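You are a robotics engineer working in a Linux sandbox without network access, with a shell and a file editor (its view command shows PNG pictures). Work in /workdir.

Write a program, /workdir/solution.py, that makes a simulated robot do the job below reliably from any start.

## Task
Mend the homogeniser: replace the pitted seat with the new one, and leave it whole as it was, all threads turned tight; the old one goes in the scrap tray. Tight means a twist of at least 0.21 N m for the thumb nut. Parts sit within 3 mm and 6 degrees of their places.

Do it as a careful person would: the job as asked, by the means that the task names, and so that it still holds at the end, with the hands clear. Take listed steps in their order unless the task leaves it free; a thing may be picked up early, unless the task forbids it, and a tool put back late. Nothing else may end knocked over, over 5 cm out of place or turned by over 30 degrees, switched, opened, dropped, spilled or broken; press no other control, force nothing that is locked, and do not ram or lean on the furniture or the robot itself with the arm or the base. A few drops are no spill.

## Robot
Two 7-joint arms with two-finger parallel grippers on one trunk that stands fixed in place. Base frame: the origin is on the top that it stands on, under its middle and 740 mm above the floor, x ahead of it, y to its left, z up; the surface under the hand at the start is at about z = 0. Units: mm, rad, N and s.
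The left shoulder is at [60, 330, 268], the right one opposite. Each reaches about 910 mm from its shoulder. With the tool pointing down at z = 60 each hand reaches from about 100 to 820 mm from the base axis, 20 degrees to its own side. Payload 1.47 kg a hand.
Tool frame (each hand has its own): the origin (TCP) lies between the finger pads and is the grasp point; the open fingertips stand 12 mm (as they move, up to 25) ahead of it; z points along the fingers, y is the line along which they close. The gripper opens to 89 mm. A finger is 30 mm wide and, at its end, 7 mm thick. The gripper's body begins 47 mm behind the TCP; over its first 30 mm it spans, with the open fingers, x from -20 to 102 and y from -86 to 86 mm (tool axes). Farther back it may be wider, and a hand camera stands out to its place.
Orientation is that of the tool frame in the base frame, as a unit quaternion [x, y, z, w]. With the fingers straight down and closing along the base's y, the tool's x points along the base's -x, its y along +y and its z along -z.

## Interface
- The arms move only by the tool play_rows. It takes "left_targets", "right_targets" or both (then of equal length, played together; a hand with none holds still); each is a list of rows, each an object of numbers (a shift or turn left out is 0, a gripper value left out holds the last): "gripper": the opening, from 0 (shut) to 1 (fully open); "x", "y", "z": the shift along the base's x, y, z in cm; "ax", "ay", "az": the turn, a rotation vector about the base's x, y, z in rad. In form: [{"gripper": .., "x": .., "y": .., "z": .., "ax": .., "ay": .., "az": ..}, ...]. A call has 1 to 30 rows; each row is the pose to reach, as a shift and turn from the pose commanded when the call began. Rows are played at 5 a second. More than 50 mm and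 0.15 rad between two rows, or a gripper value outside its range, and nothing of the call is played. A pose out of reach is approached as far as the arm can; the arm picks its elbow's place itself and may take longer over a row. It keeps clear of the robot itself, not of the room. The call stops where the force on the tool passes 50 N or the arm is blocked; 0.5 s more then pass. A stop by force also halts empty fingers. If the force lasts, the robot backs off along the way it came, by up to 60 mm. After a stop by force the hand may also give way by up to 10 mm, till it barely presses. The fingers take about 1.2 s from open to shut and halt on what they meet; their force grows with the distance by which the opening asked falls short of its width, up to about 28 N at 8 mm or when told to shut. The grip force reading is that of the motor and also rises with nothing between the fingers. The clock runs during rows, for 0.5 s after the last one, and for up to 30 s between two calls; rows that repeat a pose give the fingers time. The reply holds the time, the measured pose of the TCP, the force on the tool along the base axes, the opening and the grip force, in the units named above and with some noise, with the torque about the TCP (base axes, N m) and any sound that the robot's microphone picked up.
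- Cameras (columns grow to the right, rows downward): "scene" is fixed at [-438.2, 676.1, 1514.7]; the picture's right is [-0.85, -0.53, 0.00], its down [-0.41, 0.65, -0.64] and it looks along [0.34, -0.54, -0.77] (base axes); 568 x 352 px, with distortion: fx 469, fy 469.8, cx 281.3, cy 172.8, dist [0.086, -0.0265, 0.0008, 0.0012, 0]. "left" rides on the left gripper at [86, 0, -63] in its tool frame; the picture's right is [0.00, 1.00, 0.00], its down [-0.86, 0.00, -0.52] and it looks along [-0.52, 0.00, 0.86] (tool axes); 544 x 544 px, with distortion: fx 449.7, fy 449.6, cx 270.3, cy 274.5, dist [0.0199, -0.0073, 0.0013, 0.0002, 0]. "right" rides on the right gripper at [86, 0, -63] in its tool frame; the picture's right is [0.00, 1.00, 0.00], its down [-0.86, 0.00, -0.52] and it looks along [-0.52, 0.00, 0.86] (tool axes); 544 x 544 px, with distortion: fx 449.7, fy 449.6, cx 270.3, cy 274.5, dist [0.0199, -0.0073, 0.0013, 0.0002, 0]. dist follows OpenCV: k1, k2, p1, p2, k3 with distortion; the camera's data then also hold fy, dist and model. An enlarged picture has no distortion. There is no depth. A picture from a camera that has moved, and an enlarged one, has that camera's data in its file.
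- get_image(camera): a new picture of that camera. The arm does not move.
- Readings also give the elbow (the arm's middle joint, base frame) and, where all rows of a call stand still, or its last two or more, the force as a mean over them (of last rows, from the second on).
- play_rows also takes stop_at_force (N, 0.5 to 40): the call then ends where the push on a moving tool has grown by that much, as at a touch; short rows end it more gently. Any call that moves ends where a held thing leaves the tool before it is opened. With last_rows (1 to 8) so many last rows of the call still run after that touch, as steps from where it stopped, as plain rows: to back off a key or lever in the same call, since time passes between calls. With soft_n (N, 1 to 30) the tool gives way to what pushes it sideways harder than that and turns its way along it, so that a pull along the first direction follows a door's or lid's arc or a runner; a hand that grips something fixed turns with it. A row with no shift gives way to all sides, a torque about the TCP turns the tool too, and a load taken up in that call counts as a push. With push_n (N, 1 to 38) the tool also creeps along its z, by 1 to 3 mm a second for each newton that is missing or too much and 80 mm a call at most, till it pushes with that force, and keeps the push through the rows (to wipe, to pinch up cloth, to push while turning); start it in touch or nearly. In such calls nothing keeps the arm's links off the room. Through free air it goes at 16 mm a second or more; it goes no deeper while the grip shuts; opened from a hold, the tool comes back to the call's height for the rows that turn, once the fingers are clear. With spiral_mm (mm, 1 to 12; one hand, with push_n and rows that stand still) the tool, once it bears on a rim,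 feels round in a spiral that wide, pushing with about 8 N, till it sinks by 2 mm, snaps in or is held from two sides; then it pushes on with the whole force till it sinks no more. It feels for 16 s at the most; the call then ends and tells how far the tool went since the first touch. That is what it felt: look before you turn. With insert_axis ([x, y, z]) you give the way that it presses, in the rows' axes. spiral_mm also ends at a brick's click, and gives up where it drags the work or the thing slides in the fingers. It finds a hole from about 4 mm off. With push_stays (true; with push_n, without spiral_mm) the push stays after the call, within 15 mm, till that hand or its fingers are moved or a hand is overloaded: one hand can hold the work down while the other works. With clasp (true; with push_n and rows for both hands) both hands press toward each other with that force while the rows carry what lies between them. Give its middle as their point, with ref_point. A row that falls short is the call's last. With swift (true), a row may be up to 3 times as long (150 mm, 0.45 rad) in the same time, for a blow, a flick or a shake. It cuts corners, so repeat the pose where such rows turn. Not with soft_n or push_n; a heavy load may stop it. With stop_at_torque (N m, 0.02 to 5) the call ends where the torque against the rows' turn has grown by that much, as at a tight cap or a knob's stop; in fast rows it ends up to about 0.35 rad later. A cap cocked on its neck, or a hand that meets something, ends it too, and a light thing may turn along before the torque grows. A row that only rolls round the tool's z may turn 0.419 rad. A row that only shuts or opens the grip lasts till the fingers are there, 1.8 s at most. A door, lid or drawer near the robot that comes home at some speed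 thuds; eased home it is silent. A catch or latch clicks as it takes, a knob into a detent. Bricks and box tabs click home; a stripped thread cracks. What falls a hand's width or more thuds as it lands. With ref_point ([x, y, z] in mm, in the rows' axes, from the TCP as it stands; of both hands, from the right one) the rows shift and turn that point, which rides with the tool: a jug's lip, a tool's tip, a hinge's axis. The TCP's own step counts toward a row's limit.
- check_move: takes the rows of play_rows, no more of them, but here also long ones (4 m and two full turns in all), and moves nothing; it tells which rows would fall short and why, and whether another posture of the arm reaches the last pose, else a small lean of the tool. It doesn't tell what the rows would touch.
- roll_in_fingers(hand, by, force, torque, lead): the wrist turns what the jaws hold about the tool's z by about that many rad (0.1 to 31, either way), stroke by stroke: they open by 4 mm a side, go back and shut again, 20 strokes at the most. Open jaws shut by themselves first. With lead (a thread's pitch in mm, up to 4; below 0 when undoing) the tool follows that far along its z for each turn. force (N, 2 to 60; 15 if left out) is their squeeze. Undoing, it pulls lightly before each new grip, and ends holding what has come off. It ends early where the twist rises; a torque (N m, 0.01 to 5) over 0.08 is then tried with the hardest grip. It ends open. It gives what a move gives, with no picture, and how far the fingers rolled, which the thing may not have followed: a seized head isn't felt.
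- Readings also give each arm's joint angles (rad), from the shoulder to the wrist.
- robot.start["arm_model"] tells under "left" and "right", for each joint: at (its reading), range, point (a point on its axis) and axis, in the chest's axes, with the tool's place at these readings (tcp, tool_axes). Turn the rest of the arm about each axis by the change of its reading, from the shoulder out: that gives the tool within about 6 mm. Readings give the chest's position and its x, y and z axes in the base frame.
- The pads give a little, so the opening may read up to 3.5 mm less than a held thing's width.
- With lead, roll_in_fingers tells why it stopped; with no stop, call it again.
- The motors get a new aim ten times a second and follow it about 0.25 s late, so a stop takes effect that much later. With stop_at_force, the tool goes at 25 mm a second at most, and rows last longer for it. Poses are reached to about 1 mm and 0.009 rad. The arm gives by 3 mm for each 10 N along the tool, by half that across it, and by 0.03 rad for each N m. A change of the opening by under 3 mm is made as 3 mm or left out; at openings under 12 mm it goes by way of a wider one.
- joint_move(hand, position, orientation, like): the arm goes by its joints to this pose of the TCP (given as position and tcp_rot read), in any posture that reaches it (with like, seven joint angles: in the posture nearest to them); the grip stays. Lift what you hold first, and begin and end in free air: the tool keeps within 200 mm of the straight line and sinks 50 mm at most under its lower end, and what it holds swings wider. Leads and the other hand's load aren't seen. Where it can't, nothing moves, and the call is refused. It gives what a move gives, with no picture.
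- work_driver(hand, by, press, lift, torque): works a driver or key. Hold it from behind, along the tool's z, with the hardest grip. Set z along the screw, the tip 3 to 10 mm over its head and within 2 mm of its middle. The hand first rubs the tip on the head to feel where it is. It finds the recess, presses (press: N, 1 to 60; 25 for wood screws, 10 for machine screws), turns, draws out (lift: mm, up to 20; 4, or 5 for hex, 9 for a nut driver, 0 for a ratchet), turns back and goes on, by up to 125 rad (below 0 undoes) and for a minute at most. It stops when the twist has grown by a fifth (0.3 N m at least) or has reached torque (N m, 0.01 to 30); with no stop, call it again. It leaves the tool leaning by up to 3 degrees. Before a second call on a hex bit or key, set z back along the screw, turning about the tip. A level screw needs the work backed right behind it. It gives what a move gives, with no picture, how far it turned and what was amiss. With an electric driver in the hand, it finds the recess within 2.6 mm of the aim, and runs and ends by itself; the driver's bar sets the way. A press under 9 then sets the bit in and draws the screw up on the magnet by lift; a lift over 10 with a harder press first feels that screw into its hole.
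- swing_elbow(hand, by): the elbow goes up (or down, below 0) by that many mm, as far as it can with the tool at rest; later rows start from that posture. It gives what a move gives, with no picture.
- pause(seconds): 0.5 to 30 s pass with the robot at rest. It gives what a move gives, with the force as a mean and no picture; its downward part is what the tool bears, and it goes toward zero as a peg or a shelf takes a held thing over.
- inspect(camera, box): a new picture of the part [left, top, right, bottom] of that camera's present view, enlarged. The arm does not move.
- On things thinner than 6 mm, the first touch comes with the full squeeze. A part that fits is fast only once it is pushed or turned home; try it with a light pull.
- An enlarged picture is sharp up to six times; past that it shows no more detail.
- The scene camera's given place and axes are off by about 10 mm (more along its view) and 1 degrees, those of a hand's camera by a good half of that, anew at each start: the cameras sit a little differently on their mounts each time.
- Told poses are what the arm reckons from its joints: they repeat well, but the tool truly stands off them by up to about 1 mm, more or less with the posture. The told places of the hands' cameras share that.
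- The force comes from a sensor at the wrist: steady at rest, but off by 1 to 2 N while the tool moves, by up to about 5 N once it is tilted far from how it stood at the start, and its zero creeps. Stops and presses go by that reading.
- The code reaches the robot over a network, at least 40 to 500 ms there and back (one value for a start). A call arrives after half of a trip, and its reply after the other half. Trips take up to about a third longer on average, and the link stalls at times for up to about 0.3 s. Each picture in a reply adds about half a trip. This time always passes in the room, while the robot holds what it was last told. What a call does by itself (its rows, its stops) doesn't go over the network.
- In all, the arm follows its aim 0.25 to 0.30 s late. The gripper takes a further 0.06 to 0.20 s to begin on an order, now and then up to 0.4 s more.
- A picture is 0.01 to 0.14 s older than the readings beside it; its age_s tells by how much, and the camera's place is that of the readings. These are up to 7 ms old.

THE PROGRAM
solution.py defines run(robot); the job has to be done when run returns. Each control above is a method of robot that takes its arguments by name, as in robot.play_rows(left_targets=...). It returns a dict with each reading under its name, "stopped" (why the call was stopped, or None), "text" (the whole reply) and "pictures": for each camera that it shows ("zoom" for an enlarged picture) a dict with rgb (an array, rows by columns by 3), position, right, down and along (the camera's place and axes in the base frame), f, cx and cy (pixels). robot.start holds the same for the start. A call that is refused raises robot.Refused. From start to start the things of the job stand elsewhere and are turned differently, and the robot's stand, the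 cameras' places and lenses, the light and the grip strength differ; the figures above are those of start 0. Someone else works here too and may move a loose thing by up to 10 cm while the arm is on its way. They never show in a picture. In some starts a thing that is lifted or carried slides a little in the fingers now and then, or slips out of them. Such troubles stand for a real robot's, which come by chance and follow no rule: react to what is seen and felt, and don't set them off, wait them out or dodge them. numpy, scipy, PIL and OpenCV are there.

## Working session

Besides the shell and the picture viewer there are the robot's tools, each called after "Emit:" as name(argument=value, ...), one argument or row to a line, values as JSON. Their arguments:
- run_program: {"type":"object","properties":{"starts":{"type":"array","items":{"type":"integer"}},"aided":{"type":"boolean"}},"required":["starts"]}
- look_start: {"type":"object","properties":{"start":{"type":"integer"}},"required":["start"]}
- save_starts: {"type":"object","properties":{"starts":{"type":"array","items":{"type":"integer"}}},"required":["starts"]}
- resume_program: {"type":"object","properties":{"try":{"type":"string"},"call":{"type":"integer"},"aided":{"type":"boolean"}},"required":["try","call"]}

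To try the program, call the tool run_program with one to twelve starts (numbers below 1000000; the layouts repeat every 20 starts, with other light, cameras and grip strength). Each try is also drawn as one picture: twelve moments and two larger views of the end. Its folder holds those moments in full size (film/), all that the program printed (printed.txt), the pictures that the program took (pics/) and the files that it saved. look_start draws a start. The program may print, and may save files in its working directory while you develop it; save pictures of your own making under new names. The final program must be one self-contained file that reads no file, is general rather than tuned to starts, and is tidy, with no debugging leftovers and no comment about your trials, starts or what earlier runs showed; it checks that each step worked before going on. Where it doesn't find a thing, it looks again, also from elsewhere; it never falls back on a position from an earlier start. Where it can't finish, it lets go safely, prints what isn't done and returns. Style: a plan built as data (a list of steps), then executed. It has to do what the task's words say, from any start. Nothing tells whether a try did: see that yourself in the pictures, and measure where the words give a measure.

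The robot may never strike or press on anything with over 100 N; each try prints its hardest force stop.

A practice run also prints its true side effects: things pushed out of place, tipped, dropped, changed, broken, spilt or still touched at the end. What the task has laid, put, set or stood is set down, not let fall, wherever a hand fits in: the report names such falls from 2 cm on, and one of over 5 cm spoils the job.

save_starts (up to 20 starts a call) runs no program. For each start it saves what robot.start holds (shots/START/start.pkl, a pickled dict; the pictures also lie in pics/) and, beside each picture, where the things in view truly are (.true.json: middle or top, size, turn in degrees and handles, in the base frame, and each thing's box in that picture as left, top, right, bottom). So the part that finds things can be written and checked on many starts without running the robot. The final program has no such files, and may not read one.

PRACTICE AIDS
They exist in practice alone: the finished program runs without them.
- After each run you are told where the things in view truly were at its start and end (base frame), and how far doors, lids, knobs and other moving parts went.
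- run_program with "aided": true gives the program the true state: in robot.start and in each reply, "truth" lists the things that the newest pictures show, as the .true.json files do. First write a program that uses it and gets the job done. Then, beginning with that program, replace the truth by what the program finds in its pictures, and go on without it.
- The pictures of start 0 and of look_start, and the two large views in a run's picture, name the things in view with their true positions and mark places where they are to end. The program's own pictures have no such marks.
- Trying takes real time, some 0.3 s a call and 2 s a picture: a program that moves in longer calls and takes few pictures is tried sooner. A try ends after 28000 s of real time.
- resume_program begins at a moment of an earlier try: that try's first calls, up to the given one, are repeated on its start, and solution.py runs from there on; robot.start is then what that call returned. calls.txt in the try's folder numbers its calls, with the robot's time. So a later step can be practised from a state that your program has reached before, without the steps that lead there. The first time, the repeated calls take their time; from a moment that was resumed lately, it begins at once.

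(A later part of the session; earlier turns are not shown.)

```bash
cd /workdir; cat src/6_job.py | head -420
```

```text
# ------------------------------------------------------------------------------------------------ the job

CLEARANCE = 25.0    # kept under the hand and what it holds on the way
FAR = 1.4           # the stretch beyond which a place is left to the other hand
STROKE = 170.0      # of the wrist, in turning a nut
TIGHT = 0.45        # N m, well over the 0.21 that is asked
ELBOW_ROOM = 140.0  # liked between a thing that is set aside and the robot or anything unknown
PITCHES = (-20, 55)     # between which the hand can work close to the bench

# Places of the TCP, with y to the hand's own side, from which it looks over the bench.
SURVEY = ((300, 130, 420), (330, 470, 420))
# Shifts from the block, heights, and turns of the wrist, from which a camera's mount is measured.
CALIBRATION = ((0, 0, 240, 0), (0, 0, 200, 65), (-30, 30, 260, 30), (0, 0, 200, -65), (20, -20, 180, -20),
               (30, 0, 220, 45), (30, 0, 220, -45), (20, 0, 190, 15), (0, -30, 230, -35))


class Job:
    def __init__(self, robot):
        self.scene = Scene()
        self.bench, self.things, self.block = self.scene.bench, self.scene.things, self.scene.things["block"]
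        self.hands = [Hand(robot, side) for side in ("left", "right")]
        self.hand = self.hands[0]       # the one at work; the other one rests
        self.failures = []              # poses of the tool in which it met something unforeseen

    # ---- getting about

    def use(self, hand):
        if hand is not self.hand:
            self.travel(self.hand.rest)
            self.hand = hand

    def serves(self, hand, goal):
        """Whether the hand can work at the goal, or at least no worse than the other one."""
        return hand.stretch(goal) <= max(FAR, min(other.stretch(goal) for other in self.hands))

    def handiest(self, thing, goal=None):
        """The hand that can best take the thing; it is a help if it can bring it to the goal, too."""

        def cost(hand):
            onward = 0 if goal is None else min(hand.stretch(goal), 1) if self.serves(hand, goal) else 1.6
            return self.effort(thing, hand)(self.best_grip(thing, hand)) + onward + 0.1 * (hand is not self.hand)

        return min(self.hands, key=cost)

    def way_to(self, goal, gap=None):
        """The lowest of a few ways, round and over what stands on the bench, that the arm can follow to the goal."""
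        hand, held = self.hand, self.hand.held
        start, turn, body = hand.aim, hand.turn_to(goal), hull(max(hand.gap, gap or 0))
        if held:
            load = [apply(inverse(hand.pose) @ thing.pose, thing.points[::3]) for thing in self.scene.load(held)]
            body = np.vstack([body, *load])
        ground = self.bench.heights(self.scene.besides(held), margin=12)
        step = step_between(start, turned(goal, -turn))
        distance, aside, ways = apart(start, goal), np.cross(unit(step[:3] * (1, 1, 0)), (0, 0, 1)), []
        for bend, (pace, delay) in itertools.product((0, -70, 70, -150, 150), ((1, 0), (2, 0), (2, 1))):
            legs = 1 + int(max(np.hypot(distance, np.pi * bend) / 20, abs(turn) / 8))
            way = [shift(*aside * bend * np.sin(np.pi * share))
                   @ turned(stepped(start, step * share), turn * np.clip(pace * share - delay, 0, 1))
                   for share in np.linspace(0, 1, 3 * legs + 1)]    # each leg is checked at two places between its ends
            levels = np.array([self.bench.lowest(ground, body, pose) + CLEARANCE for pose in way])
            if not held:
                levels = np.maximum(levels, [pose[2, 3] for pose in way])
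            way, levels = way[::3], ndimage.grey_closing(ndimage.maximum_filter1d(levels, 7)[::3], 9, mode="nearest")
            cost = levels.mean() + levels.max() / 2 + bend ** 2 / (distance + 100) + 50 * max(map(hand.stretch, way))
            ways.append((cost, [at_height(pose, z) for pose, z in zip(way, levels)]))
        for _, way in sorted(ways, key=lambda item: item[0]):
            way[0] = at_height(way[0], max(way[0][2, 3], start[2, 3]))
            way[-1] = at_height(way[-1], max(way[-1][2, 3], goal[2, 3]))
            poses = [pose for one, other in zip([start, *way], [*way, goal]) if np.abs(one - other).max() > 1e-6
                     for pose in line(one, other, 25 if held else 45)] or [goal]
            if hand.can_play(poses):
                return poses
        return None

    def travel(self, goal, gap=None):
        if not self.try_travel(goal, gap):
            self.hand.failures.append(goal)
            raise Trouble(f"the {self.hand.side} hand has no way to {goal[:3, 3].round()}")

    def try_travel(self, goal, gap):
        way = self.way_to(goal, gap)
        if not way and self.hand.bend < 0:
            self.hand.unflip()
            way = self.way_to(goal, gap)
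        if way:
            self.hand.play(way, None if self.hand.held else gap)
            self.hand.arrive(goal)
        return bool(way)

    def touchdown(self, tool, gap):
        """The height at which the tool, lowered in that pose, would come to the known things."""
        return self.bench.lowest(self.bench.relief(self.scene.known(), margin=12), hull(gap), tool)

    def effort(self, thing, hand):
        """A measure of how ill a pose of the tool suits the arm, and the room round the thing."""
        ground = self.bench.heights(self.scene.besides(thing.chain()[0]), margin=8)
        body = hull(thing.width + 20)

        def measure(tool):
            setbacks = sum(0.3 + (np.linalg.norm(step_between(tool, failure)[3:]) < 0.4)
                           for failure in self.failures + hand.failures if apart(tool, failure) < 25)
            return hand.strain(tool) + max(0, self.bench.lowest(ground, body, tool) - tool[2, 3]) / 40 + setbacks

        return measure

    def best_grip(self, thing, hand):
        """The pose in which to take the thing. On the block, the fingers must pass beside the studs. A round
        thing that has tipped is best taken across its lean, and so that pitching the hand will right it.
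        A bar on its side is taken by its upper edge, beside what it may bear."""
        tilt, lean, pose = tilt_of(thing.pose), lean_of(thing.pose), thing.pose
        if thing.on_its_side:
            edge = upright(*thing.centre[:2], thing.bottom + thing.width, lean)
            grips = [(edge @ pointing_down(0, along, 12, turn), 0) for along in (-33, 33) for turn in (90, 270)]
        elif thing.round and thing.astray:
            ways = [(side, pitch, 0.6 + abs(pitch) / 200) for side in range(0, 360, 15) for pitch in (0, -20, 30)]
            if thing.tipped:
                ways += [(lean, PITCHES[0], 0), (lean + 180, min(PITCHES[0] + tilt, 30), 0.1)]
            grips = [(pointing_down(*thing.centre[:2], thing.bottom + 2.5 + 15 * abs(np.sin(np.radians(pitch))),
                                    heading, pitch) @ shift(z=-fingertip(thing.width)), cost)
                     for heading, pitch, cost in ways]
        else:
            if thing.round or tilt < 3:
                pose = upright(*pose[:3, 3], yaw_of(pose))
            grips = [(pose @ pointing_down(0, 0, thing.grasp, turn), 0)
                     for turn in range(0, 360, 30 if thing.round and not thing.fitted else 180)]
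        effort = self.effort(thing, hand)
        return min(grips, key=lambda grip: effort(grip[0]) + grip[1])[0]

    # ---- finding things

    def views_from(self, stations):
        """A view from each of the stations that the arm can get to."""
        return (self.hand.look() for station in stations if self.try_travel(station, FULL_GAP))

    def look_at(self, thing):
        """A view from close over the thing, if the arm can get there; a fallen one is seen from its open side."""
        hand, root, gap, grip = self.hand, thing.chain()[0], thing.width + 18, self.best_grip(thing, self.hand)
        others, effort = self.scene.shapes_of(self.scene.besides(thing)), self.effort(thing, hand)

        def station(turn):
            tool = pointing_down(*root.centre[:2], 190, heading_of(grip) + turn)
            return at_height(tool, max(130, self.touchdown(tool, gap) + 45)) if root.base else tool

        def cost(turn):
            covered = hidden(others, apply(thing.pose, thing.core), (station(turn) @ hand.camera)[:3, 3]).mean()
            return effort(station(turn)) + 4 * covered + abs(turn) / 180

        if self.try_travel(station(min(range(-180, 180, 30), key=cost) if thing.fallen else 0), gap):
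            return hand.look()
        hand.failures.append(grip)
        return None

    def visit(self, thing, goal=None):
        """Brings a hand over the thing, and makes sure of its pose and of those of the things that bear it."""
        for attempt in range(8):
            self.use(self.handiest(thing, goal))
            view = self.look_at(thing)
            if not (view or thing.fallen):
                continue
            missing = next((link for link in thing.chain()
                            if link.fallen or view and not self.scene.confirm(view, link)), None)
            if missing is None:
                return
            before = missing.centre
            if not (view and self.scene.discover([view], missing)):
                missing.dead_ends += [before] * (attempt > 0)
                self.hunt(missing)
            elif missing.fallen and np.linalg.norm((missing.centre - before)[:2]) < 20:
                missing.fallen = not missing.parked
                if missing is thing:
                    return
        thing.dead_ends = []
        raise Trouble(f"no hand gets a close look at the {thing.name}")

    def hunt(self, thing, *views):
        """Looks for a thing that is not where it was, in the given views and then from ever farther off."""
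        x, y = (thing.pose if thing.last_known is None else thing.last_known)[:2, 3]
        stations = [(x - 40, y, 260), (x - 40, y + 130, 320), (x - 40, y - 130, 320), (x + 60, y, 320),
                    *((ahead, side * aside, z) for ahead, aside, z in SURVEY for side in (1, -1))]
        more = self.views_from(pointing_down(max(x, 190), y, z, 0, 25) for x, y, z in stations)
        if not any(self.scene.discover([view], thing) for view in itertools.chain(views, more)):
            thing.dead_ends = []
            raise Trouble(f"the {thing.name} is nowhere to be seen")

    # ---- taking and placing

    def lower(self, z, force):
        """Goes down towards the height till the hand meets that force, and returns by how much it fell short."""
        self.hand.move_to_height(z, 2.5, stop_at_force=force)
        return self.hand.pose[2, 3] - z

    def reach_for(self, thing, grip):
        """Brings the open fingers down round the thing; beside a fallen one, they may come to rest on an edge."""
        hand, gap = self.hand, thing.width + (24 if thing.fallen else 18)
        self.travel(at_height(grip, hand.aim[2, 3]), gap)
        top = max(apply(part.pose, part.points)[:, 2].max() for part in self.scene.load(thing))
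        clear = max(self.touchdown(grip, gap), top + fingertip(gap)) + 12
        hand.move_to_height(np.clip(clear, grip[2, 3], hand.aim[2, 3]))
        short = self.lower(grip[2, 3], 6)
        if short > (8 if thing.fallen else 2.5):
            self.failures.append(grip)
            raise Trouble(f"the fingers met something on their way to the {thing.name}")
        if short > 1.5:
            hand.move(shift(z=2) @ hand.aim)

    def lift(self):
        """Draws the held thing straight up till it is free of the block or the bench."""
        hand, thing = self.hand, self.hand.held
        free = STUD_TOP + 8 if apart(thing.pose, self.block.pose) < 60 else 30
        if hand.move_to_height(hand.aim[2, 3] + max(0, free - thing.bottom), 5, stop_at_force=15):
            raise Trouble(f"the {thing.name} caught on something as it was lifted")

    def lay_flat(self, bar):
        """Leans a bar that lies on its side past its balance, and lets it sink onto its foot."""
        hand, grip, half = self.hand, self.best_grip(bar, self.hand), bar.middle[2]
        angles = np.linspace(0, np.degrees(np.arctan2(2 * half, bar.width)) + 18, 12)
        edges = [upright(*bar.centre[:2], bar.bottom, lean_of(bar.pose) + side) @ shift(x=half)
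                 for side in ((180, 0) if bar.reversible else (180,))]
        ways = [[shift(z=1) @ edge @ spin("y", angle) @ inverse(edge) @ grip for angle in angles] for edge in edges]
        effort = self.effort(bar, hand)
        self.reach_for(bar, grip)
        hand.grip(0)
        hand.play(min(ways, key=lambda way: effort(way[-1])), stop_at_force=15)
        hand.grip(hand.gap + 6)
        hand.move(hand.aim @ shift(z=-40), 5)
        self.visit(bar)
        if bar.on_its_side:
            raise Trouble(f"the {bar.name} still lies on its side")

    def take(self, thing):
        """Picks up a thing that has just been found."""
        if thing.on_its_side:
            self.lay_flat(thing)
        self.reach_for(thing, self.best_grip(thing, self.hand))
        self.hand.grip(0)
        self.hand.seize(thing)
        self.lift()

    def tool_for(self, pose, turns):
        """The pose of the tool that brings the held thing to the pose; a round thing may be turned, too."""
        thing = self.hand.held
        return min((turned(pose, turn) @ inverse(thing.offset) for turn in (turns if thing.round else (0,))),
                   key=self.effort(thing, self.hand))

    def release(self):
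        hand = self.hand
        thing = hand.let_go()
        hand.grip(max(thing.width, hand.gap) + 18)
        hand.move_to_height(hand.aim[2, 3] + 40, 12)

    def lay(self, pose):
        """Sets the held thing down at the pose."""
        hand, thing = self.hand, self.hand.held
        tool = self.tool_for(pose, range(0, 360, 30))
        self.travel(shift(z=CLEARANCE + 5) @ tool)
        standing = tool @ thing.offset
        if self.scene.confirm(hand.look(), thing) and not thing.fallen:
            tool = standing @ inverse(thing.offset)
        hand.move(shift(z=12) @ tool, 8, stop_at_force=4)
        if self.lower(tool[2, 3] - 8, 3) > 8 + (12 if thing.fallen else 6):
            self.failures += [turned(tool, turn) for turn in range(0, 360, 45)]
            raise Trouble(f"something is in the way where the {thing.name} is to stand")
        self.release()
        thing.put(standing, self.scene.tray_at(standing))

    def stance(self):
        """The pose nearest to upright in which the hand can set the held thing down on the origin."""
        thing = self.hand.held
        pitch = np.clip(np.degrees(np.arctan2(thing.offset[0, 2], -thing.offset[2, 2])), *PITCHES)
        pose = pointing_down(0, 0, 0, 0, pitch) @ thing.offset
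        pose = spin("z", -yaw_of(pose)) @ shift(*-pose[:3, 3]) @ pose
        return shift(z=-apply(pose, thing.points)[:, 2].min()) @ pose

    def free_spot(self, near):
        """A pose on the open bench, close to the given one, where the held thing can stand and be taken again."""
        thing, effort, stance = self.hand.held, self.effort(self.hand.held, self.hand), self.stance()
        spots = self.bench.spots(self.scene.besides(thing), max(thing.radius + 25, 55))
        cramped = np.maximum(0, ELBOW_ROOM - self.bench.at(self.bench.room([]), spots))
        costs = np.linalg.norm(spots - near[:3, 3], axis=1) / 200 + cramped / 80
        options = [(upright(*spots[k], turn) @ stance, costs[k]) for k in np.argsort(costs)[:150]
                   for turn in (range(0, 360, 30) if thing.round else (yaw_of(thing.pose),))]
        options.sort(key=lambda option: effort(option[0] @ inverse(thing.offset)) + option[1])
        poses = [pose for pose, _ in options]
        while poses:
            if self.way_to(poses[0] @ inverse(thing.offset)):
                return poses[0]
            poses = [pose for pose in poses if apart(pose, poses[0]) > 50]
        raise Trouble(f"there is no room on the bench for the {thing.name}")

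    def park(self, thing):
        """Moves the thing till it is seen to stand upright on the bench."""
        for _ in range(6):
            self.visit(thing)
            if thing.parked:
                return
            self.take(thing)
            self.lay(self.free_spot(self.block.pose))
        raise Trouble(f"the {thing.name} cannot be stood on the bench")

    def fetch(self, thing, goal):
        """Picks up the thing, upright and with a hand that can take it to the goal; it may take several moves."""
        for moves in range(6):
            self.visit(thing, goal)
            ready = not thing.astray
            self.take(thing)
            if ready and (self.serves(self.hand, goal) or moves > 3):
                return
            self.lay(self.free_spot(shift(250)))
        raise Trouble(f"the {thing.name} cannot be got hold of in the right way")

    def slide_home(self):
        """Lines the held part up over its place, by eye, and lowers it as far as it goes by itself."""
        hand, thing = self.hand, self.hand.held
        rest = THREAD_START if "nut" in thing.name else thing.place[2, 3]
        turns = range(0, 360, 30 if "nut" in thing.name else 180)
        about = yaw_of(inverse(thing.place) @ self.tool_for(thing.place, turns) @ thing.offset)

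        def over():
            return at_height(thing.place, STUD_TOP + 7) @ spin("z", about) @ inverse(thing.offset)

        def sink(force):
            self.lower(hand.pose[2, 3] - (thing.pose[2, 3] - rest) - 8, force)

        for _ in range(4):
            self.travel(over())
            view = hand.look()
            if not self.scene.confirm(view, self.block):
                self.hunt(self.block, view)
                continue
            if not self.scene.confirm(view, thing):
                raise Trouble(f"the {thing.name} cannot be seen in the fingers")
            hand.move(over(), 4)
            for way_down in (lambda: sink(6), lambda: sink(8), hand.feel) * 2:
                way_down()
                if thing.pose[2, 3] < rest + 2.5:
                    break
            if rest - 6.5 < thing.pose[2, 3] < rest + 2.5:
                thing.fallen, thing.screwed = False, 0.0
                return
            hand.move_to_height(over()[2, 3], 10)
        raise Trouble(f"the {thing.name} does not slide home")

    # ---- turning nuts

    def meet(self, nut):
        """Brings the open fingers round a nut that has just been found; returns the middle of the wrist's strokes."""
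        hand, effort = self.hand, self.effort(nut, self.hand)
        x, y, z = nut.pose[:3, 3]
        ahead = pointing_down(x, y, z + nut.grasp, hand.bearing(nut.pose))
        middle = min((turned(ahead, turn) for turn in range(-60, 61, 15)),
                     key=lambda pose: sum(effort(turned(pose, STROKE * part)) for part in np.linspace(-0.5, 0.5, 7)))
        self.reach_for(nut, middle)
        return heading_of(middle)

    def regrip(self, nut, heading):
        hand = self.hand
        if hand.gap < nut.width + 6:
            hand.grip(nut.width + 12)
        hand.play(line(hand.aim, turned(hand.aim, wrap(heading - heading_of(hand.aim))), 10, 0.4))
        hand.grip(0)
        if abs(hand.gap - nut.width) > 4:
            raise Trouble(f"the fingers missed the {nut.name}")

    def wind(self, nut, middle, rise):
        """Turns a nut, stroke by stroke, so that it rises or sinks by so much; tells whether it met a stop."""
        hand, degrees = self.hand, 360 * rise / PITCH
        strokes = int(np.ceil(abs(degrees) / STROKE))
        for _ in range(strokes):
            self.regrip(nut, middle - degrees / strokes / 2)
            before = heading_of(hand.pose)
            stopped = hand.turn(degrees / strokes, **({"stop_at_torque": 0.15} if rise < 0 else {}))
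            nut.screwed += wrap(before - heading_of(hand.pose)) * PITCH / 360
            if stopped:
                return True
        return False

    def comes_off(self):
        """Tries by a light pull whether the nut in the fingers has left its thread."""
        hand, start = self.hand, self.hand.aim
        if hand.move(shift(z=5) @ start, 1, stop_at_force=4):
            hand.move(start)
            return False
        return True

    # ---- the steps of the plan

    def survey(self):
        """Looks over the bench with both hands, and finds the block and the trays."""
        views = []
        for hand in self.hands[::-1]:
            self.use(hand)
            views += self.views_from(pointing_down(ahead, aside * hand.sign, z, 0, 25) for ahead, aside, z in SURVEY)
        for thing in (self.block, *self.scene.trays):
            if not self.scene.discover(views, thing):
                raise Trouble(f"the {thing.name} is nowhere to be seen")
        self.bench.learn(views, self.scene.known())

    def calibrate(self, side):
        """Measures how a hand's camera sits on its mount, from views of the block from several sides."""
        self.use(next(hand for hand in self.hands if hand.side == side))
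        hand, block, sightings = self.hand, self.block, []
        for view in self.views_from(pointing_down(*block.pose[:2, 3] + (x, y), z, hand.bearing(block.pose) + turn)
                                    for x, y, z, turn in CALIBRATION):
            pose, score = self.scene.recognise(view, block, [(block.pose, grid(20, 2.5, (-9, 0, 9)))],
                                               (8, 8, 8, 2, 2, 3), 2, with_load=True)
            if score > SURE:
                sightings.append((view.pose, pose))
            elif not sightings:
                self.hunt(block, view)
            if len(sightings) == 5:
                break
        if len(sightings) < 4:
            raise Trouble("the block cannot be made out from all sides")
        change, pose = hand_eye(sightings, block.points[::8], block.pose)
        hand.camera = hand.camera @ change
        block.put(pose)

    def unscrew(self, name):
        nut = self.things[name]
        self.visit(nut)
```

```bash
cd /workdir; sed -n 420,540p src/6_job.py; cat src/7_plan.py; cat src/3_things.py
```

```text
        self.visit(nut)
        if nut.fitted:
            middle = self.meet(nut)
            self.wind(nut, middle, max(0.1, THREAD_START + 0.7 - nut.pose[2, 3]))
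            for _ in range(8):
                if self.comes_off():
                    break
                self.wind(nut, middle, 0.4 * PITCH)
            else:
                raise Trouble(f"the {name} does not come off")
            nut.put(at_height(nut.pose, self.hand.pose[2, 3] - nut.grasp), self.block)
            self.hand.seize(nut)
            self.lift()
            self.lay(self.free_spot(self.block.pose))
        self.park(nut)

    def take_off(self, name):
        """Stands a part on the bench, and then any part that it has shed on the way."""
        self.park(self.things[name])
        for rider in self.scene.riders(self.things[name]):
            self.visit(rider)
            if not rider.fitted:
                self.park(rider)

    def scrap(self, name):
        thing, tray = self.things[name], self.things["scrap tray"]
        self.visit(tray)
        self.fetch(thing, tray.pose)
        self.lay(tray.pose @ shift(z=TRAY_FLOOR))
        self.visit(thing)
        if thing.on is not tray:
            raise Trouble(f"the {name} is not in the {tray.name}")

    def fit(self, name):
        thing = self.things[name]

        def sits():
            return not thing.fallen and (thing.fitted if "nut" in name else thing.is_home())

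        riders = self.scene.riders(thing)
        if riders and any(part.fallen for part in (thing, *riders)):
            self.take_off(name)
        if thing.fitted:
            self.visit(thing)
        if not sits():
            self.fetch(thing, thing.place)
            self.slide_home()
            self.release()
            self.visit(thing)
        if not sits():
            raise Trouble(f"the {name} does not sit right")

    def run_down(self, name):
        """Screws a nut down to its own height and no farther, so that the yoke stays level on the spring.
        The count of its turns is finer than the eye, which only checks that the nut has followed."""
        nut, stops = self.things[name], 0
        length = THREAD_START - nut.home[2, 3]
        for _ in range(6):
            self.fit(name)
            if length - nut.screwed < 0.2 or stops > 1:
                if nut.pose[2, 3] < nut.place[2, 3] + 2:
                    return
                nut.screwed = THREAD_START - nut.pose[2, 3]
            stops += self.wind(nut, self.meet(nut), nut.screwed - length)
            self.hand.grip(nut.width + 18)
        raise Trouble(f"the {name} does not run down its thread")

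    def tighten(self, *names):
        """Turns the nuts by turns, since they bear on each other through the yoke, till all take the full twist."""
        twists, took = [TIGHT / 2] + [TIGHT] * 15, []
        for name, twist in zip(itertools.cycle(names), twists):
            nut = self.things[name]
            self.visit(nut)
            self.meet(nut)
            took.append(self.hand.roll(60, twist) and twist == TIGHT)
            self.hand.grip(nut.width + 18)
            if all(took[-len(names):]):
                return
        raise Trouble("the nuts do not get tight")

    def inspect(self, *names):
        for name in names:
            thing = self.things[name]
            self.visit(thing)
            if not thing.is_home():
                raise Trouble(f"the {name} does not sit right")

    # ---- after a trouble, and at the end

    def free_hand(self):
        """Sets down what the hand holds, opens it and draws it up the way it came."""
        hand, thing = self.hand, self.hand.held
        if thing and apart(thing.pose, thing.place) < 5 and thing.pose[2, 3] < STUD_TOP:
            self.lower(hand.aim[2, 3] - (thing.pose[2, 3] - thing.place[2, 3]), 5)
            self.release()
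        elif thing:
            self.lay(self.free_spot(thing.pose))
        else:
            hand.grip(min(max(hand.gap + 12, 40), FULL_GAP))
            if apart(hand.aim, hand.arrival) < 5:
                hand.move(at_height(hand.arrival, hand.aim[2, 3]))
        hand.move_to_height(max(hand.aim[2, 3], 190), 12)

    def set_down(self):
        """The last resort: lowers what the hand holds onto whatever is under it."""
        if self.hand.held:
            self.lower(self.hand.held.grasp - 5, 4)
            self.release()

    def stand_clear(self):
        self.travel(self.hand.rest)


# ------------------------------------------------------------------------------------------------ the plan

PLAN = [
    ("survey",),
    ("calibrate", "left"),
    ("calibrate", "right"),
    ("unscrew", "first nut"),
    ("unscrew", "second nut"),
    ("take_off", "yoke"),
    ("take_off", "guide"),
    ("scrap", "pitted seat"),
    ("fit", "new seat"),
    ("fit", "guide"),
    ("fit", "plunger"),
    ("fit", "spring"),
    ("fit", "yoke"),
    ("fit", "second nut"),
    ("fit", "first nut"),
    ("run_down", "first nut"),
    ("run_down", "second nut"),
    ("tighten", "second nut", "first nut"),
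    ("inspect", "yoke", "first nut", "second nut"),
]
TRIES = 10


def run(robot):
    job = Job(robot)

    def attempt(action, *names):
        try:
            getattr(job, action)(*names)
            return True
        except (Trouble, robot.Refused) as trouble:
            print(f"{action.replace('_', ' ')} {', '.join(names)}: {trouble}")
            return False

    def perform(step):
        for _ in range(TRIES):
            if attempt(*step):
                return True
            if not any(map(attempt, ("free_hand", "free_hand", "set_down"))):
                break
        return False

    left = list(itertools.dropwhile(perform, PLAN))
    attempt("stand_clear")
    print("Not done: " + "; ".join(" ".join(step) for step in left) if left else "The homogeniser is mended.")
# ------------------------------------------------------------------------------------------------ things

STUD_TOP = 121.0        # heights on the block count from the bench
THREAD_START = 113.5    # where a nut's foot rests before the thread takes it
PITCH = 1.25
TRAY_FLOOR = 4.0


class Thing:
    """What is known of a thing. Its frame has the origin in the middle of its foot and x along its length.

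    width is what the fingers span, grasp the height of the TCP over its foot. It belongs on its base at the
    pose home, and gets there by sliding down as far as slide.
    """

    def __init__(self, name, shapes, colour, width=0.0, grasp=130.0, base=None, home=None, slide=0.0):
        self.name, self.shapes, self.colour, self.width, self.grasp = name, shapes, colour, width, grasp
        self.base, self.home, self.slide = base, home, slide
        self.on, self.offset = base, home       # the thing or hand that bears it, and its pose there
        self.fallen = False                     # whether it was let fall, and so may lie in any way
        self.last_known = None                  # its pose when it was last seen for sure or let go
        self.dead_ends = []                     # places where it seemed to be, but was not
        self.screwed = 0.0                      # how far it has gone down a thread, by the count of its turns
        self.points = points_on(shapes)
        self.middle = (self.points.min(0) + self.points.max(0)) / 2
        self.core = self.middle + 0.7 * (self.points - self.middle)
        self.radius = np.linalg.norm(self.points[:, :2], axis=1).max()
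        self.round = not any(isinstance(shape, Box) for shape in shapes)
        self.reversible = name.endswith(("seat", "spring", "yoke"))     # whether its top and its foot are alike

    @property
    def pose(self):
        return self.offset if self.on is None else self.on.pose @ self.offset

    @property
    def place(self):
        return self.base.pose @ self.home

    @property
    def fitted(self):
        """Whether it is on its base, though maybe not right down."""
        return self.base is not None and self.on is self.base

    @property
    def centre(self):
        return apply(self.pose, self.middle)

    @property
    def bottom(self):
        return apply(self.pose, self.points)[:, 2].min()

    @property
    def tipped(self):
        return tilt_of(self.pose) > 12

    @property
    def on_its_side(self):
        return not self.round and tilt_of(self.pose) > 60

    @property
    def parked(self):
        """Whether it stands upright on the bench or in a tray."""
        return not self.fitted and tilt_of(self.pose) < 3 and self.bottom < TRAY_FLOOR + 2

    @property
    def astray(self):
        return not (self.parked or self.fitted)

    def put(self, pose, on=None):
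        self.on, self.offset = on, pose if on is None else inverse(on.pose) @ pose

    def surprise(self, pose):
        """What speaks against a find at that pose: things roll, or are moved, only so far."""
        return 0.0 if self.last_known is None else np.clip(apart(pose, self.last_known) - 80, 0, 150) / 1000

    def chain(self):
        """The things that bear it, from the lowest up, and itself."""
        return (self.on.chain() if isinstance(self.on, Thing) else []) + [self]

    def is_home(self):
        """Whether it sits within 3 mm and 6 degrees of its place; it cannot lie deeper than that."""
        off = inverse(self.place) @ self.pose
        askew = 0 if self.round else abs(wrap(2 * yaw_of(off))) / 2
        return self.fitted and np.linalg.norm((*off[:2, 3], max(off[2, 3], 0))) < 3 and max(tilt_of(off), askew) < 6

    def attitudes(self, way):
        """Its poses, with the middle at the origin, when "standing" or "lying" on the flat, or "perched" on others."""
        if not self.round:
            leans = {"standing": [("y", 0)], "lying": [("x", 90), ("x", -90)],
                     "perched": zip("yyyyyxx", (-22, -10, 0, 10, 22, -20, 20))}
            turns = range(-90, 90, 6)
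        else:
            angles = {"standing": [0], "lying": [90] if self.reversible else [41, 90, 180],
                      "perched": [0, 20, 40, 65, 90] + ([] if self.reversible else [135, 180])}
            leans = {way: [("y", angle) for angle in angles[way]]}
            turns = range(0, 360, 20 if way == "perched" else 10)
        before = 0 if self.offset is None else yaw_of(self.pose)
        return [spin("z", before + turn) @ spin(axis, lean) @ shift(*-self.middle) for axis, lean in leans[way]
                for turn in (turns if lean % 180 or not self.round else [0])]


def make_things():
    ends = (-40, 40)
    tray = [Rim(130, 110, 17, 8), Box(126, 106, 0, TRAY_FLOOR, weight=0),
            *(Box(128, 3, 0, 17, y=y, weight=0) for y in (-52.5, 52.5)),
            *(Box(3, 108, 0, 17, x=x, weight=0) for x in (-62.5, 62.5))]
    seat = [Round(12, 0, 17, weight=0.4), Hole(12, 17, weight=0.3), Hole(11, 18, weight=0.3), Hole(3, 18), Hole(3, 0)]
    nut = [Round(8, 0, 5.5), Round(14.4, 5.5, 17), Hole(4.2, 17), Hole(4.2, 0)]
    block = Thing("block", [Box(170, 120, 0, 8.5), Box(111.6, 60, 8.5, 29.6), Hole(12.5, 29.6, weight=0),
                            *(Round(3.9, 30, 100, x, weight=0.5) for x in ends),
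                            *(Round(3.9, 100, STUD_TOP, x, chamfer=1) for x in ends)], "steel")
    guide = Thing("guide", [Box(106, 38, 0, 28), *(Hole(5, z, x) for x in ends for z in (0, 28))], "tan",
                  38, 37.5, block, shift(z=30), 91)
    plunger = Thing("plunger", [Round(6, 0, 20), Round(13, 20, 28), Round(4.3, 28, 70, chamfer=1.3)], "steel",
                    8, 78, guide, shift(z=12), 16)
    things = {thing.name: thing for thing in (
        block, guide, plunger,
        Thing("spring", [Round(10, 2, 22), Hole(6, 22)], "blue", 21, 32, plunger, shift(z=28), 42),
        Thing("yoke", [Box(106, 26, 0, 12), *(Hole(5, z, x) for x in (0, *ends) for z in (0, 12))], "steel",
              26, 26.5, block, shift(z=94), 27),
        Thing("first nut", nut, "black", 29, 27.5, block, shift(40, 0, 106), 15),
        Thing("second nut", nut, "black", 29, 27.5, block, shift(-40, 0, 106), 15),
        Thing("pitted seat", seat, "rust", 24, 32.5, block, shift(z=24), 6),
        Thing("new seat", seat, "steel", 24, 32.5, block, shift(z=24), 6),
        Thing("scrap tray", tray, "red"),
        Thing("spares tray", tray, "green"))}
    things["new seat"].on, things["new seat"].offset = things["spares tray"], shift(z=TRAY_FLOOR)
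    return things
```

```bash
cd /workdir; grep -n "STEP\|PRINT" runs/055_start103/log.txt | head -60; grep -n "see spring" runs/055_start103/log.txt | head -40
```

```text
2:   0.0 STEP survey cpu 0
28:  40.6 STEP calibrate left cpu 51
47: 103.4 STEP calibrate right cpu 58
67: 145.0 STEP unscrew first nut cpu 64
143: 283.7 STEP unscrew second nut cpu 67
216: 415.9 PRINT unscrew second nut: the second nut slipped out of the fingers
217: 415.9 STEP free_hand cpu 68
222: 421.9 STEP unscrew second nut cpu 68
231: 425.9 STEP take_off yoke cpu 70
252: 452.8 STEP take_off guide cpu 72
499:1077.5 PRINT take off guide: no hand gets a close look at the spring
500:1077.5 STEP free_hand cpu 531
505:1090.4 STEP take_off guide cpu 531
608:1330.4 PRINT take off guide: no hand gets a close look at the spring
609:1330.4 STEP free_hand cpu 733
614:1349.0 STEP take_off guide cpu 733
755:1712.8 PRINT take off guide: no hand gets a close look at the spring
756:1712.8 STEP free_hand cpu 1033
761:1729.5 STEP take_off guide cpu 1033
773:1755.0 PRINT ools.dropwhile(perform, PLAN))
```

```bash
cd /workdir; sed -n 231,345p runs/055_start103/log.txt | cut -c1-170
```

```text
 425.9 STEP take_off yoke cpu 70
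 429.4   #211 r play10 [333.5,-244.3,190.1] h56 F[-0.1,0.3,0.1] Tz0.01 g44.0 J[30,-36,-12,155,-8,61,-32]  
 429.4   look 21
 429.4     see block 0.88 (333.9,-244.1,0.0 y56.4 t0.0) err [-0.1 -0.1 -0.5] true yaw -123.0 tilt 0 
 429.4     see yoke 0.90 (333.9,-244.5,92.5 y56.5 t0.2) err [-0.1 -0.5 -1.5] true yaw -123.0 tilt 0 
 431.5   #214 r play1 [333.5,-244.1,190.3] h56 F[-0.1,0.2,0.2] Tz0.0 g44.0 J[30,-36,-12,155,-8,61,-32]  
 432.7   #215 r play2 [333.5,-244.6,146.4] h56 F[0.0,0.4,0.1] Tz0.01 g44.0 J[30,-32,-13,159,-9,52,-32]  
 435.6   #216 r play11 [333.8,-244.6,119.2] h56 F[-0.2,0.2,-0.1] Tz0.01 g44.0 J[30,-28,-13,162,-9,46,-32]  
 437.1   #217 r play1 [333.7,-244.6,119.1] h56 F[-0.1,0.2,0.1] Tz0.01 g26.0 J[30,-28,-13,162,-9,45,-32]  
 439.4   #218 r play8 [333.9,-244.7,155.5] h56 F[-0.2,0.1,-2.4] Tz0.0 g26.0 J[30,-33,-12,158,-8,54,-32]  
 444.3   #221 r play18 [199.5,-60.1,56.4] h56 F[0.0,0.0,-2.4] Tz0.02 g26.0 J[49,-12,15,162,6,29,2]  
 444.3   look 22
 444.3     see yoke 0.91 (199.7,-60.3,28.5 y56.1 t0.4) err [-0.3 -1.2 -1.5] true yaw -124.0 tilt 0 HELD
 446.3   #223 r play3 [200.1,-60.0,40.1] h56 F[-0.1,0.0,-2.3] Tz0.01 g26.0 J[48,-8,15,163,5,25,3]  
 448.4   #224 r play8 [199.3,-60.3,27.2] h57 F[-0.2,0.0,-2.3] Tz0.01 g26.0 J[48,-5,16,163,3,21,4] stopped in row 7 (right hand): the force on the tool changed by as much 
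 449.7   #225 r play1 [199.5,-59.9,27.3] h57 F[0.0,-0.2,-0.1] Tz0.01 g43.5 J[48,-5,16,163,3,21,4]  
 451.2   #226 r play4 [199.3,-59.7,67.1] h57 F[0.0,0.1,-0.2] Tz0.0 g43.5 J[49,-14,15,162,6,31,1]  
 452.8   #228 r play3 [200.0,-60.1,129.9] h56 F[0.1,0.3,0.0] Tz0.01 g43.5 J[50,-25,14,158,8,47,1]  
 452.8   look 23
 452.8     see yoke 0.86 (200.2,-59.5,-0.0 y56.5 t0.0) err [ 0.2 -0.5 -0. ] true yaw -123.0 tilt 0 
 452.8    state at call 229
 452.8 STEP take_off guide cpu 72
 457.0   #231 r play13 [334.2,-244.3,189.9] h56 F[0.3,0.1,-0.1] Tz0.01 g55.6 J[31,-36,-12,154,-8,61,-32]  
 457.0   look 24
 457.0     see block 0.84 (334.1,-243.7,0.0 y56.3 t0.0) err [ 0.1  0.3 -0.5] true yaw -123.0 tilt 0 
 457.0     see guide 0.96 (334.0,-244.0,28.9 y56.3 t0.1) err [-0.  -0.  -1.1] true yaw -123.0 tilt 0 
 459.2   #234 r play1 [333.5,-244.3,189.9] h56 F[0.0,0.3,0.0] Tz0.0 g55.6 J[31,-36,-12,155,-8,61,-32]  
 460.5   #235 r play2 [333.2,-244.2,142.7] h56 F[0.2,0.3,-0.1] Tz0.01 g55.6 J[30,-31,-13,160,-9,51,-32]  
 467.2   #236 r play30 [333.2,-244.2,68.3] h56 F[-0.1,0.1,0.0] Tz0.02 g55.6 J[31,-18,-15,165,-9,33,-33]  
 468.2   #237 r play1 [334.7,-243.7,66.3] h56 F[-0.1,0.2,0.0] Tz0.01 g55.6 J[31,-17,-15,165,-9,32,-33]  
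 470.2   #238 r play1 [333.6,-244.0,66.5] h56 F[0.0,0.1,0.0] Tz0.01 g37.9 J[31,-17,-15,165,-9,32,-33]  
 475.2   #239 r play21 [333.6,-244.3,166.7] h56 F[0.0,0.1,-2.4] Tz0.01 g37.9 J[31,-34,-13,157,-9,56,-31]  
 481.3   #242 r play24 [319.9,19.5,67.1] h56 F[-0.2,0.0,-2.2] Tz0.01 g37.9 J[45,9,8,136,-3,35,-1]  
 481.3   look 25
 481.3     see guide 0.97 (319.8,18.6,29.7 y56.2 t0.4) err [-0.3 -0.4 -1.3] true yaw -123.0 tilt 0 HELD
 483.5   #244 r play3 [320.3,20.5,49.4] h56 F[0.0,0.0,-2.0] Tz0.02 g37.9 J[45,12,8,136,-3,33,-1]  
 485.6   #245 r play8 [320.7,21.0,36.7] h56 F[0.0,0.2,-1.9] Tz0.01 g37.9 J[45,14,8,136,-4,31,0] stopped in row 7 (right hand): the force on the tool changed by as much as
 487.0   #246 r play1 [320.8,21.2,36.7] h56 F[0.1,0.2,0.0] Tz0.01 g55.6 J[45,14,8,136,-4,31,0]  
 488.5   #247 r play4 [320.2,20.6,76.2] h56 F[0.0,0.0,-0.1] Tz0.01 g55.6 J[45,8,9,135,-2,37,-1]  
 490.1   #249 r play3 [319.8,19.9,129.1] h56 F[-0.1,-0.1,-0.1] Tz0.02 g55.6 J[44,2,10,133,-1,46,-3]  
 490.1   look 26
 490.1     see guide 0.86 (320.7,21.1,-0.0 y56.4 t0.0) err [-0.3  0.1 -0. ] true yaw -123.0 tilt 0 
 492.0   #252 r play2 [320.5,20.8,150.9] h56 F[0.0,0.2,0.1] Tz0.0 g25.6 J[44,0,10,131,0,50,-3]  
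 492.0   look 27
 492.0     see guide 0.98 (320.7,21.2,-0.0 y56.4 t0.0) err [-0.3  0.2 -0. ] true yaw -123.0 tilt 0 
 492.0     see plunger 0.77 (321.0,21.0,7.0 y56.4 t0.0) err [ 0.1 -1.  -1. ] true yaw -123.0 tilt 0 
 492.0     see plunger 0.15 (333.8,-130.0,-0.0 y56.4 t0.0) err [  12.8 -152.    -8. ] true yaw -123.0 tilt 0 
 492.0     see plunger 0.11 (289.2,-8.0,13.0 y-95.6 t90.0) err [-28.5   4.9 -30. ] true yaw -123.0 tilt 0 
 492.0     see plunger 0.38 (314.1,12.5,30.1 y36.3 t22.0) err [ 0.9  1.  19.5] true yaw -123.0 tilt 0 
 492.0     see plunger 0.77 (321.0,21.0,7.0 y56.4 t0.0) err [ 0.1 -1.  -1. ] true yaw -123.0 tilt 0 
 512.6   #255 r play18 [280.3,20.6,259.7] h0 F[0.1,-0.2,-0.8] Tz0.02 g88.8 J[36,-23,30,136,-15,53,72]  
 512.6   look 28
 512.6     see plunger 0.25 (309.7,-61.5,0.0 y56.4 t0.0) err [-11.3 -83.5  -8. ] true yaw -123.0 tilt 0 
 512.6     see plunger 0.11 (268.1,53.8,13.0 y-35.7 t90.0) err [-21.3  16.7 -30. ] true yaw -123.0 tilt 0 
 512.6     see plunger 0.59 (320.3,26.9,28.0 y56.2 t6.2) err [ 0.1  1.2 19.8] true yaw -123.0 tilt 0 
 512.6     see plunger 0.37 (320.7,22.4,6.4 y56.4 t0.0) err [-0.3  0.5 -1.6] true yaw -123.0 tilt 0 
 527.5   #258 r play14 [321.1,23.3,166.6] h45 F[0.0,0.4,0.6] Tz-0.02 g26.0 J[42,-2,11,129,1,52,8]  
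 527.5   look 29
 527.5     see plunger 0.20 (343.4,-143.7,-0.0 y56.2 t0.0) err [  22.4 -165.7   -8. ] true yaw -123.0 tilt 0 
 527.5     see plunger 0.23 (355.2,-118.4,3.9 y-124.9 t41.0) err [  21.1 -159.3  -12.7] true yaw -123.0 tilt 0 
 527.5     see plunger 0.36 (315.7,15.8,30.1 y36.3 t18.4) err [ 2.6  1.6 20.3] true yaw -123.0 tilt 0 
 527.5     see plunger 0.19 (319.1,22.8,22.8 y56.4 t0.0) err [-1.9  0.8 14.8] true yaw -123.0 tilt 0 
 546.5   #261 r play14 [280.7,26.8,259.5] h-0 F[0.0,-0.3,-0.7] Tz0.05 g88.3 J[36,-21,29,135,-15,53,73]  
 546.5   look 30
 546.5     see plunger 0.25 (310.8,-67.5,0.0 y56.2 t0.0) err [-10.2 -89.5  -8. ] true yaw -123.0 tilt 0 
 546.5     see plunger 0.11 (404.3,219.3,7.9 y-114.7 t41.0) err [ 73.6 176.4  -8.7] true yaw -123.0 tilt 0 
 546.5     see plunger 0.33 (352.6,6.7,31.9 y156.3 t40.4) err [11.2 -5.1 15.5] true yaw -123.0 tilt 0 
 546.5     see plunger 0.00   
 560.8   #264 r play8 [280.3,156.8,319.7] h0 F[-0.1,-0.2,-0.4] Tz0.01 g88.3 J[37,6,40,101,-30,72,86]  
 560.8   look 31
 560.8     see plunger 0.22 (350.4,231.8,4.0 y56.2 t0.0) err [ 29.4 209.8  -4. ] true yaw -123.0 tilt 0 
 560.8     see plunger 0.16 (391.1,251.0,74.0 y-123.8 t180.0) err [ 70.1 228.9  -4. ] true yaw -123.0 tilt 0 
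 560.8     see plunger 0.35 (344.3,224.9,91.0 y-124.0 t173.4) err [ 22.5 206.8  13.2] true yaw -123.0 tilt 0 
 560.8     see plunger 0.23 (320.7,21.8,27.4 y56.4 t0.0) err [-0.3 -0.1 19.4] true yaw -123.0 tilt 0 
 574.2   #267 r play14 [279.8,-102.9,319.2] h0 F[0.0,-0.3,-0.3] Tz0.02 g88.3 J[40,-47,15,146,-10,65,54]  
 574.2   look 32
 574.2     see plunger 0.26 (485.4,-208.5,-0.0 y56.2 t0.0) err [ 164.4 -230.4   -8. ] true yaw -123.0 tilt 0 
 574.2     see plunger 0.31 (483.4,-223.2,13.0 y-105.3 t90.0) err [ 170.5 -211.1  -30. ] true yaw -123.0 tilt 0 
 574.2     see plunger 0.30 (319.1,27.5,79.6 y115.9 t143.8) err [  5.8 -13.6   8.4] true yaw -123.0 tilt 0 
 574.2     see plunger 0.33 (320.7,20.2,25.9 y56.4 t0.0) err [-0.3 -1.7 17.9] true yaw -123.0 tilt 0 
 593.0   #270 r play19 [320.2,21.2,163.8] h56 F[-0.1,-0.2,0.3] Tz0.03 g26.5 J[53,-2,1,130,0,52,-3]  
 593.0   look 33
 593.0     see guide 0.96 (320.7,21.2,-0.0 y56.3 t0.0) err [-0.3  0.2 -0. ] true yaw -123.0 tilt 0 
 593.0     see plunger 0.20 (236.2,-7.5,0.0 y56.3 t0.0) err [-84.7 -29.5  -8. ] true yaw -123.0 tilt 0 
 593.0     see plunger 0.23 (381.9,-136.8,3.9 y-117.0 t41.0) err [  50.5 -179.3  -12.7] true yaw -123.0 tilt 0 
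 593.0     see plunger 0.31 (349.8,-138.1,79.1 y76.3 t135.4) err [  22.8 -183.9   11.1] true yaw -123.0 tilt 0 
 593.0     see plunger 0.16 (320.1,21.6,25.6 y56.3 t0.0) err [-0.9 -0.3 17.6] true yaw -123.0 tilt 0 
 616.5   #273 r play18 [281.1,19.7,259.7] h0 F[-0.1,-0.2,-0.5] Tz0.03 g88.8 J[46,-21,20,136,-19,54,76]  
 616.5   look 34
 616.5     see plunger 0.25 (311.4,-66.6,-0.0 y56.3 t0.0) err [ -9.6 -88.6  -8. ] true yaw -123.0 tilt 0 
 616.5     see plunger 0.08 (385.0,180.4,13.0 y-125.5 t90.0) err [ 96.  172.7 -30. ] true yaw -123.0 tilt 0 
 616.5     see plunger 0.17 (326.5,12.3,41.0 y116.1 t89.1) err [-8.  22.7 -1.5] true yaw -123.0 tilt 0 
 616.5     see plunger 0.00   
 632.4   #276 r play8 [280.5,150.3,319.3] h0 F[-0.6,-0.2,-0.3] Tz0.02 g88.8 J[47,4,29,102,-28,70,84]  
 632.4   look 35
 632.4     see plunger 0.26 (348.3,227.3,4.0 y56.3 t0.0) err [ 27.3 205.3  -4. ] true yaw -123.0 tilt 0 
 632.4     see plunger 0.22 (402.8,236.3,7.9 y-115.9 t41.0) err [ 71.7 193.6  -8.7] true yaw -123.0 tilt 0 
 632.4     see plunger 0.22 (354.9,237.2,23.1 y-143.7 t23.8) err [ 22.9 206.1  12.1] true yaw -123.0 tilt 0 
 632.4     see plunger 0.24 (320.7,21.6,18.4 y56.3 t0.0) err [-0.2 -0.4 10.4] true yaw -123.0 tilt 0 
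 646.5   #279 r play14 [280.3,-109.3,319.1] h0 F[0.0,-0.3,-0.4] Tz0.03 g88.8 J[49,-47,8,146,-16,67,59]  
 646.5   look 36
 646.5     see plunger 0.26 (485.6,-208.0,-0.0 y56.3 t0.0) err [ 164.6 -229.9   -8. ] true yaw -123.0 tilt 0 
 646.5     see plunger 0.31 (483.3,-222.7,13.0 y77.7 t90.0) err [ 170.4 -210.6  -30. ] true yaw -123.0 tilt 0 
 646.5     see plunger 0.28 (319.6,27.7,79.6 y116.2 t140.8) err [  4.8 -15.5   9.5] true yaw -123.0 tilt 0 
 646.5     see plunger 0.44 (320.7,21.5,20.7 y56.3 t0.0) err [-0.2 -0.5 12.7] true yaw -123.0 tilt 0 
 666.7   #282 r play19 [320.5,20.6,159.0] h56 F[0.2,0.1,0.0] Tz0.0 g26.0 J[63,-1,-9,130,0,51,-3]  
 666.7   look 37
 666.7     see guide 0.81 (320.8,21.1,-0.0 y56.3 t0.0) err [-0.2  0.1 -0. ] true yaw -123.0 tilt 0 
 666.7     see plunger 0.20 (233.5,-12.8,0.0 y56.3 t0.0) err [-87.5 -34.7  -8. ] true yaw -123.0 tilt 0 
 666.7     see plunger 0.24 (340.0,-110.7,3.9 y-101.9 t41.0) err [  14.2 -155.2  -12.7] true yaw -123.0 tilt 0 
 666.7     see plunger 0.30 (363.9,-123.2,3.9 y-123.6 t45.4) err [  28.9 -165.8  -14.6] true yaw -123.0 tilt 0 
 666.7     see plunger 0.39 (321.1,20.9,14.4 y56.3 t0.0) err [ 0.1 -1.1  6.4] true yaw -123.0 tilt 0 
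 684.7   #285 r play2 [320.8,21.0,150.9] h56 F[0.1,0.1,0.3] Tz0.01 g38.8 J[63,0,-9,131,0,50,-3]  
 684.7   look 38
 684.7     see guide 0.77 (320.8,21.3,-0.0 y56.3 t0.0) err [-0.2  0.3 -0. ] true yaw -123.0 tilt 0 
```

```bash
cd /workdir; for f in runs/05[45]_start*/log.txt; do echo "$f: $(awk '/STEP take_off guide/{f=1} f&&/see plunger/{print $4,$5,$8,$9,$10,$11,$12; exit}' $f) | $(awk '/STEP take_off guide/{f=1} f&&/see spring/{print $4,$5,$8,$9,$10,$11,$12; exit}' $f)"; done
```

```text
runs/054_start102/log.txt: 0.68 (120.1,-119.5,7.2 err [-1.9 -0.4 -0.8] true | 0.78 (120.5,-119.4,35.8 err [-1.5 -0.4 -0.2] true
runs/054_start103/log.txt: 0.84 (321.0,20.9,7.4 err [-0. -0.1 -0.6] true | 0.79 (321.3,20.7,36.0 err [-0.7 -0.3 -0. ]
runs/054_start110/log.txt: 0.77 (140.8,59.7,8.1 err [-0.2 0.7 0.1] true | 0.67 (141.5,59.2,36.7 err [0.5 0.2 0.7] true
runs/054_start117/log.txt: 0.78 (360.7,-1.2,8.9 err [ 0.7 -0.2 0.9] | 0.67 (360.6,-1.3,36.8 err [ 0.6 -0.3 0.8]
runs/054_start118/log.txt: 0.67 (281.0,-21.5,9.2 err [0. 0.6 1.2] true | 0.62 (281.0,-21.6,37.0 err [0. 0.4 1. ]
runs/054_start119/log.txt: 0.84 (322.1,159.8,7.4 err [ 0.2 -1.2 -0.6] | 0.71 (322.3,159.8,35.9 err [ 0.3 -1.2 -0.1]
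runs/054_start81/log.txt: 0.82 (140.1,61.5,8.3 err [ 0.1 -0.5 0.3] | 0.69 (139.8,61.5,36.0 err [-0.2 -0.5 -0. ]
runs/054_start84/log.txt: 0.87 (261.2,-521.1,8.3 err [ 0.3 -0.1 0.3] | 0.67 (261.1,-520.8,37.0 err [-0.9 0.2 1. ]
runs/054_start87/log.txt: 0.69 (360.9,-419.2,8.3 err [-1. -0.2 0.3] true | 0.74 (361.4,-419.5,36.8 err [-0.6 -0.5 0.8] true
runs/054_start89/log.txt: 0.82 (340.6,0.1,8.4 err [-0.4 0.1 0.4] true | 0.73 (340.6,0.5,36.3 err [-0.4 0.5 0.3] true
runs/054_start91/log.txt: 0.83 (380.0,158.8,8.5 err [ 0.1 -0.1 0.5] | 0.75 (379.9,158.4,36.5 err [-0.1 -0.6 0.5] true
runs/054_start94/log.txt: 0.76 (320.7,-41.0,8.6 err [ 0.7 -1. 0.6] | 0.65 (320.8,-40.6,36.9 err [ 0.8 -0.6 0.9]
runs/055_start102/log.txt: 0.70 (120.3,-118.9,7.7 err [-1.6 0.1 -0.3] true | 0.76 (120.4,-119.0,36.4 err [-1.6 0. 0.4] true
runs/055_start103/log.txt: 0.77 (321.0,21.0,7.0 err [ 0.1 -1. -1. | 
runs/055_start110/log.txt: 0.80 (140.1,59.7,8.5 err [0.1 0.8 0.5] true | 0.61 (140.3,59.2,36.2 err [0.3 0.2 0.2] true
runs/055_start117/log.txt: 0.87 (260.9,180.6,9.0 err [-0.1 -0.4 1. ] | 0.67 (261.0,180.8,37.0 err [-0. -0.2 1. ]
runs/055_start118/log.txt: 0.72 (280.3,-21.5,9.6 err [-0.7 -0.5 1.6] true | 0.62 (280.1,-21.5,36.4 err [-0.9 -0.5 0.4] true
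runs/055_start119/log.txt: 0.82 (321.8,159.4,7.2 err [ 0.8 -0.6 -0.8] | 0.73 (321.8,159.1,35.7 err [ 0.8 -0.9 -0.3]
runs/055_start81/log.txt: 0.67 (140.3,61.1,9.3 err [0.3 0.1 1.3] true | 0.70 (139.8,61.0,35.1 err [-0.2 -1. -0.9] true
runs/055_start84/log.txt: 0.87 (261.0,-521.3,9.3 err [ 0. -0.3 1.3] | 0.68 (261.1,-521.0,37.4 err [0.1 0. 1.4] true
runs/055_start87/log.txt: 0.75 (361.4,-419.1,7.9 err [-0.6 -0.1 -0.1] true | 0.75 (361.6,-419.4,35.8 err [-0.4 -0.4 -0.2] true
runs/055_start89/log.txt: 0.84 (340.0,0.8,8.4 err [-1. -0.2 0.4] true | 0.75 (340.4,1.0,36.2 err [-0.6 -0. 0.2] true
runs/055_start91/log.txt: 0.62 (379.5,158.1,7.3 err [-0.5 -0.8 -0.7] true | 0.75 (379.4,158.0,35.7 err [-0.6 -2. -0.3] true
runs/055_start94/log.txt: 0.81 (321.7,-41.1,8.0 err [-0.3 0.8 -0. ] | 0.61 (321.3,-41.2,36.2 err [-0.7 0.8 0.2] true
```

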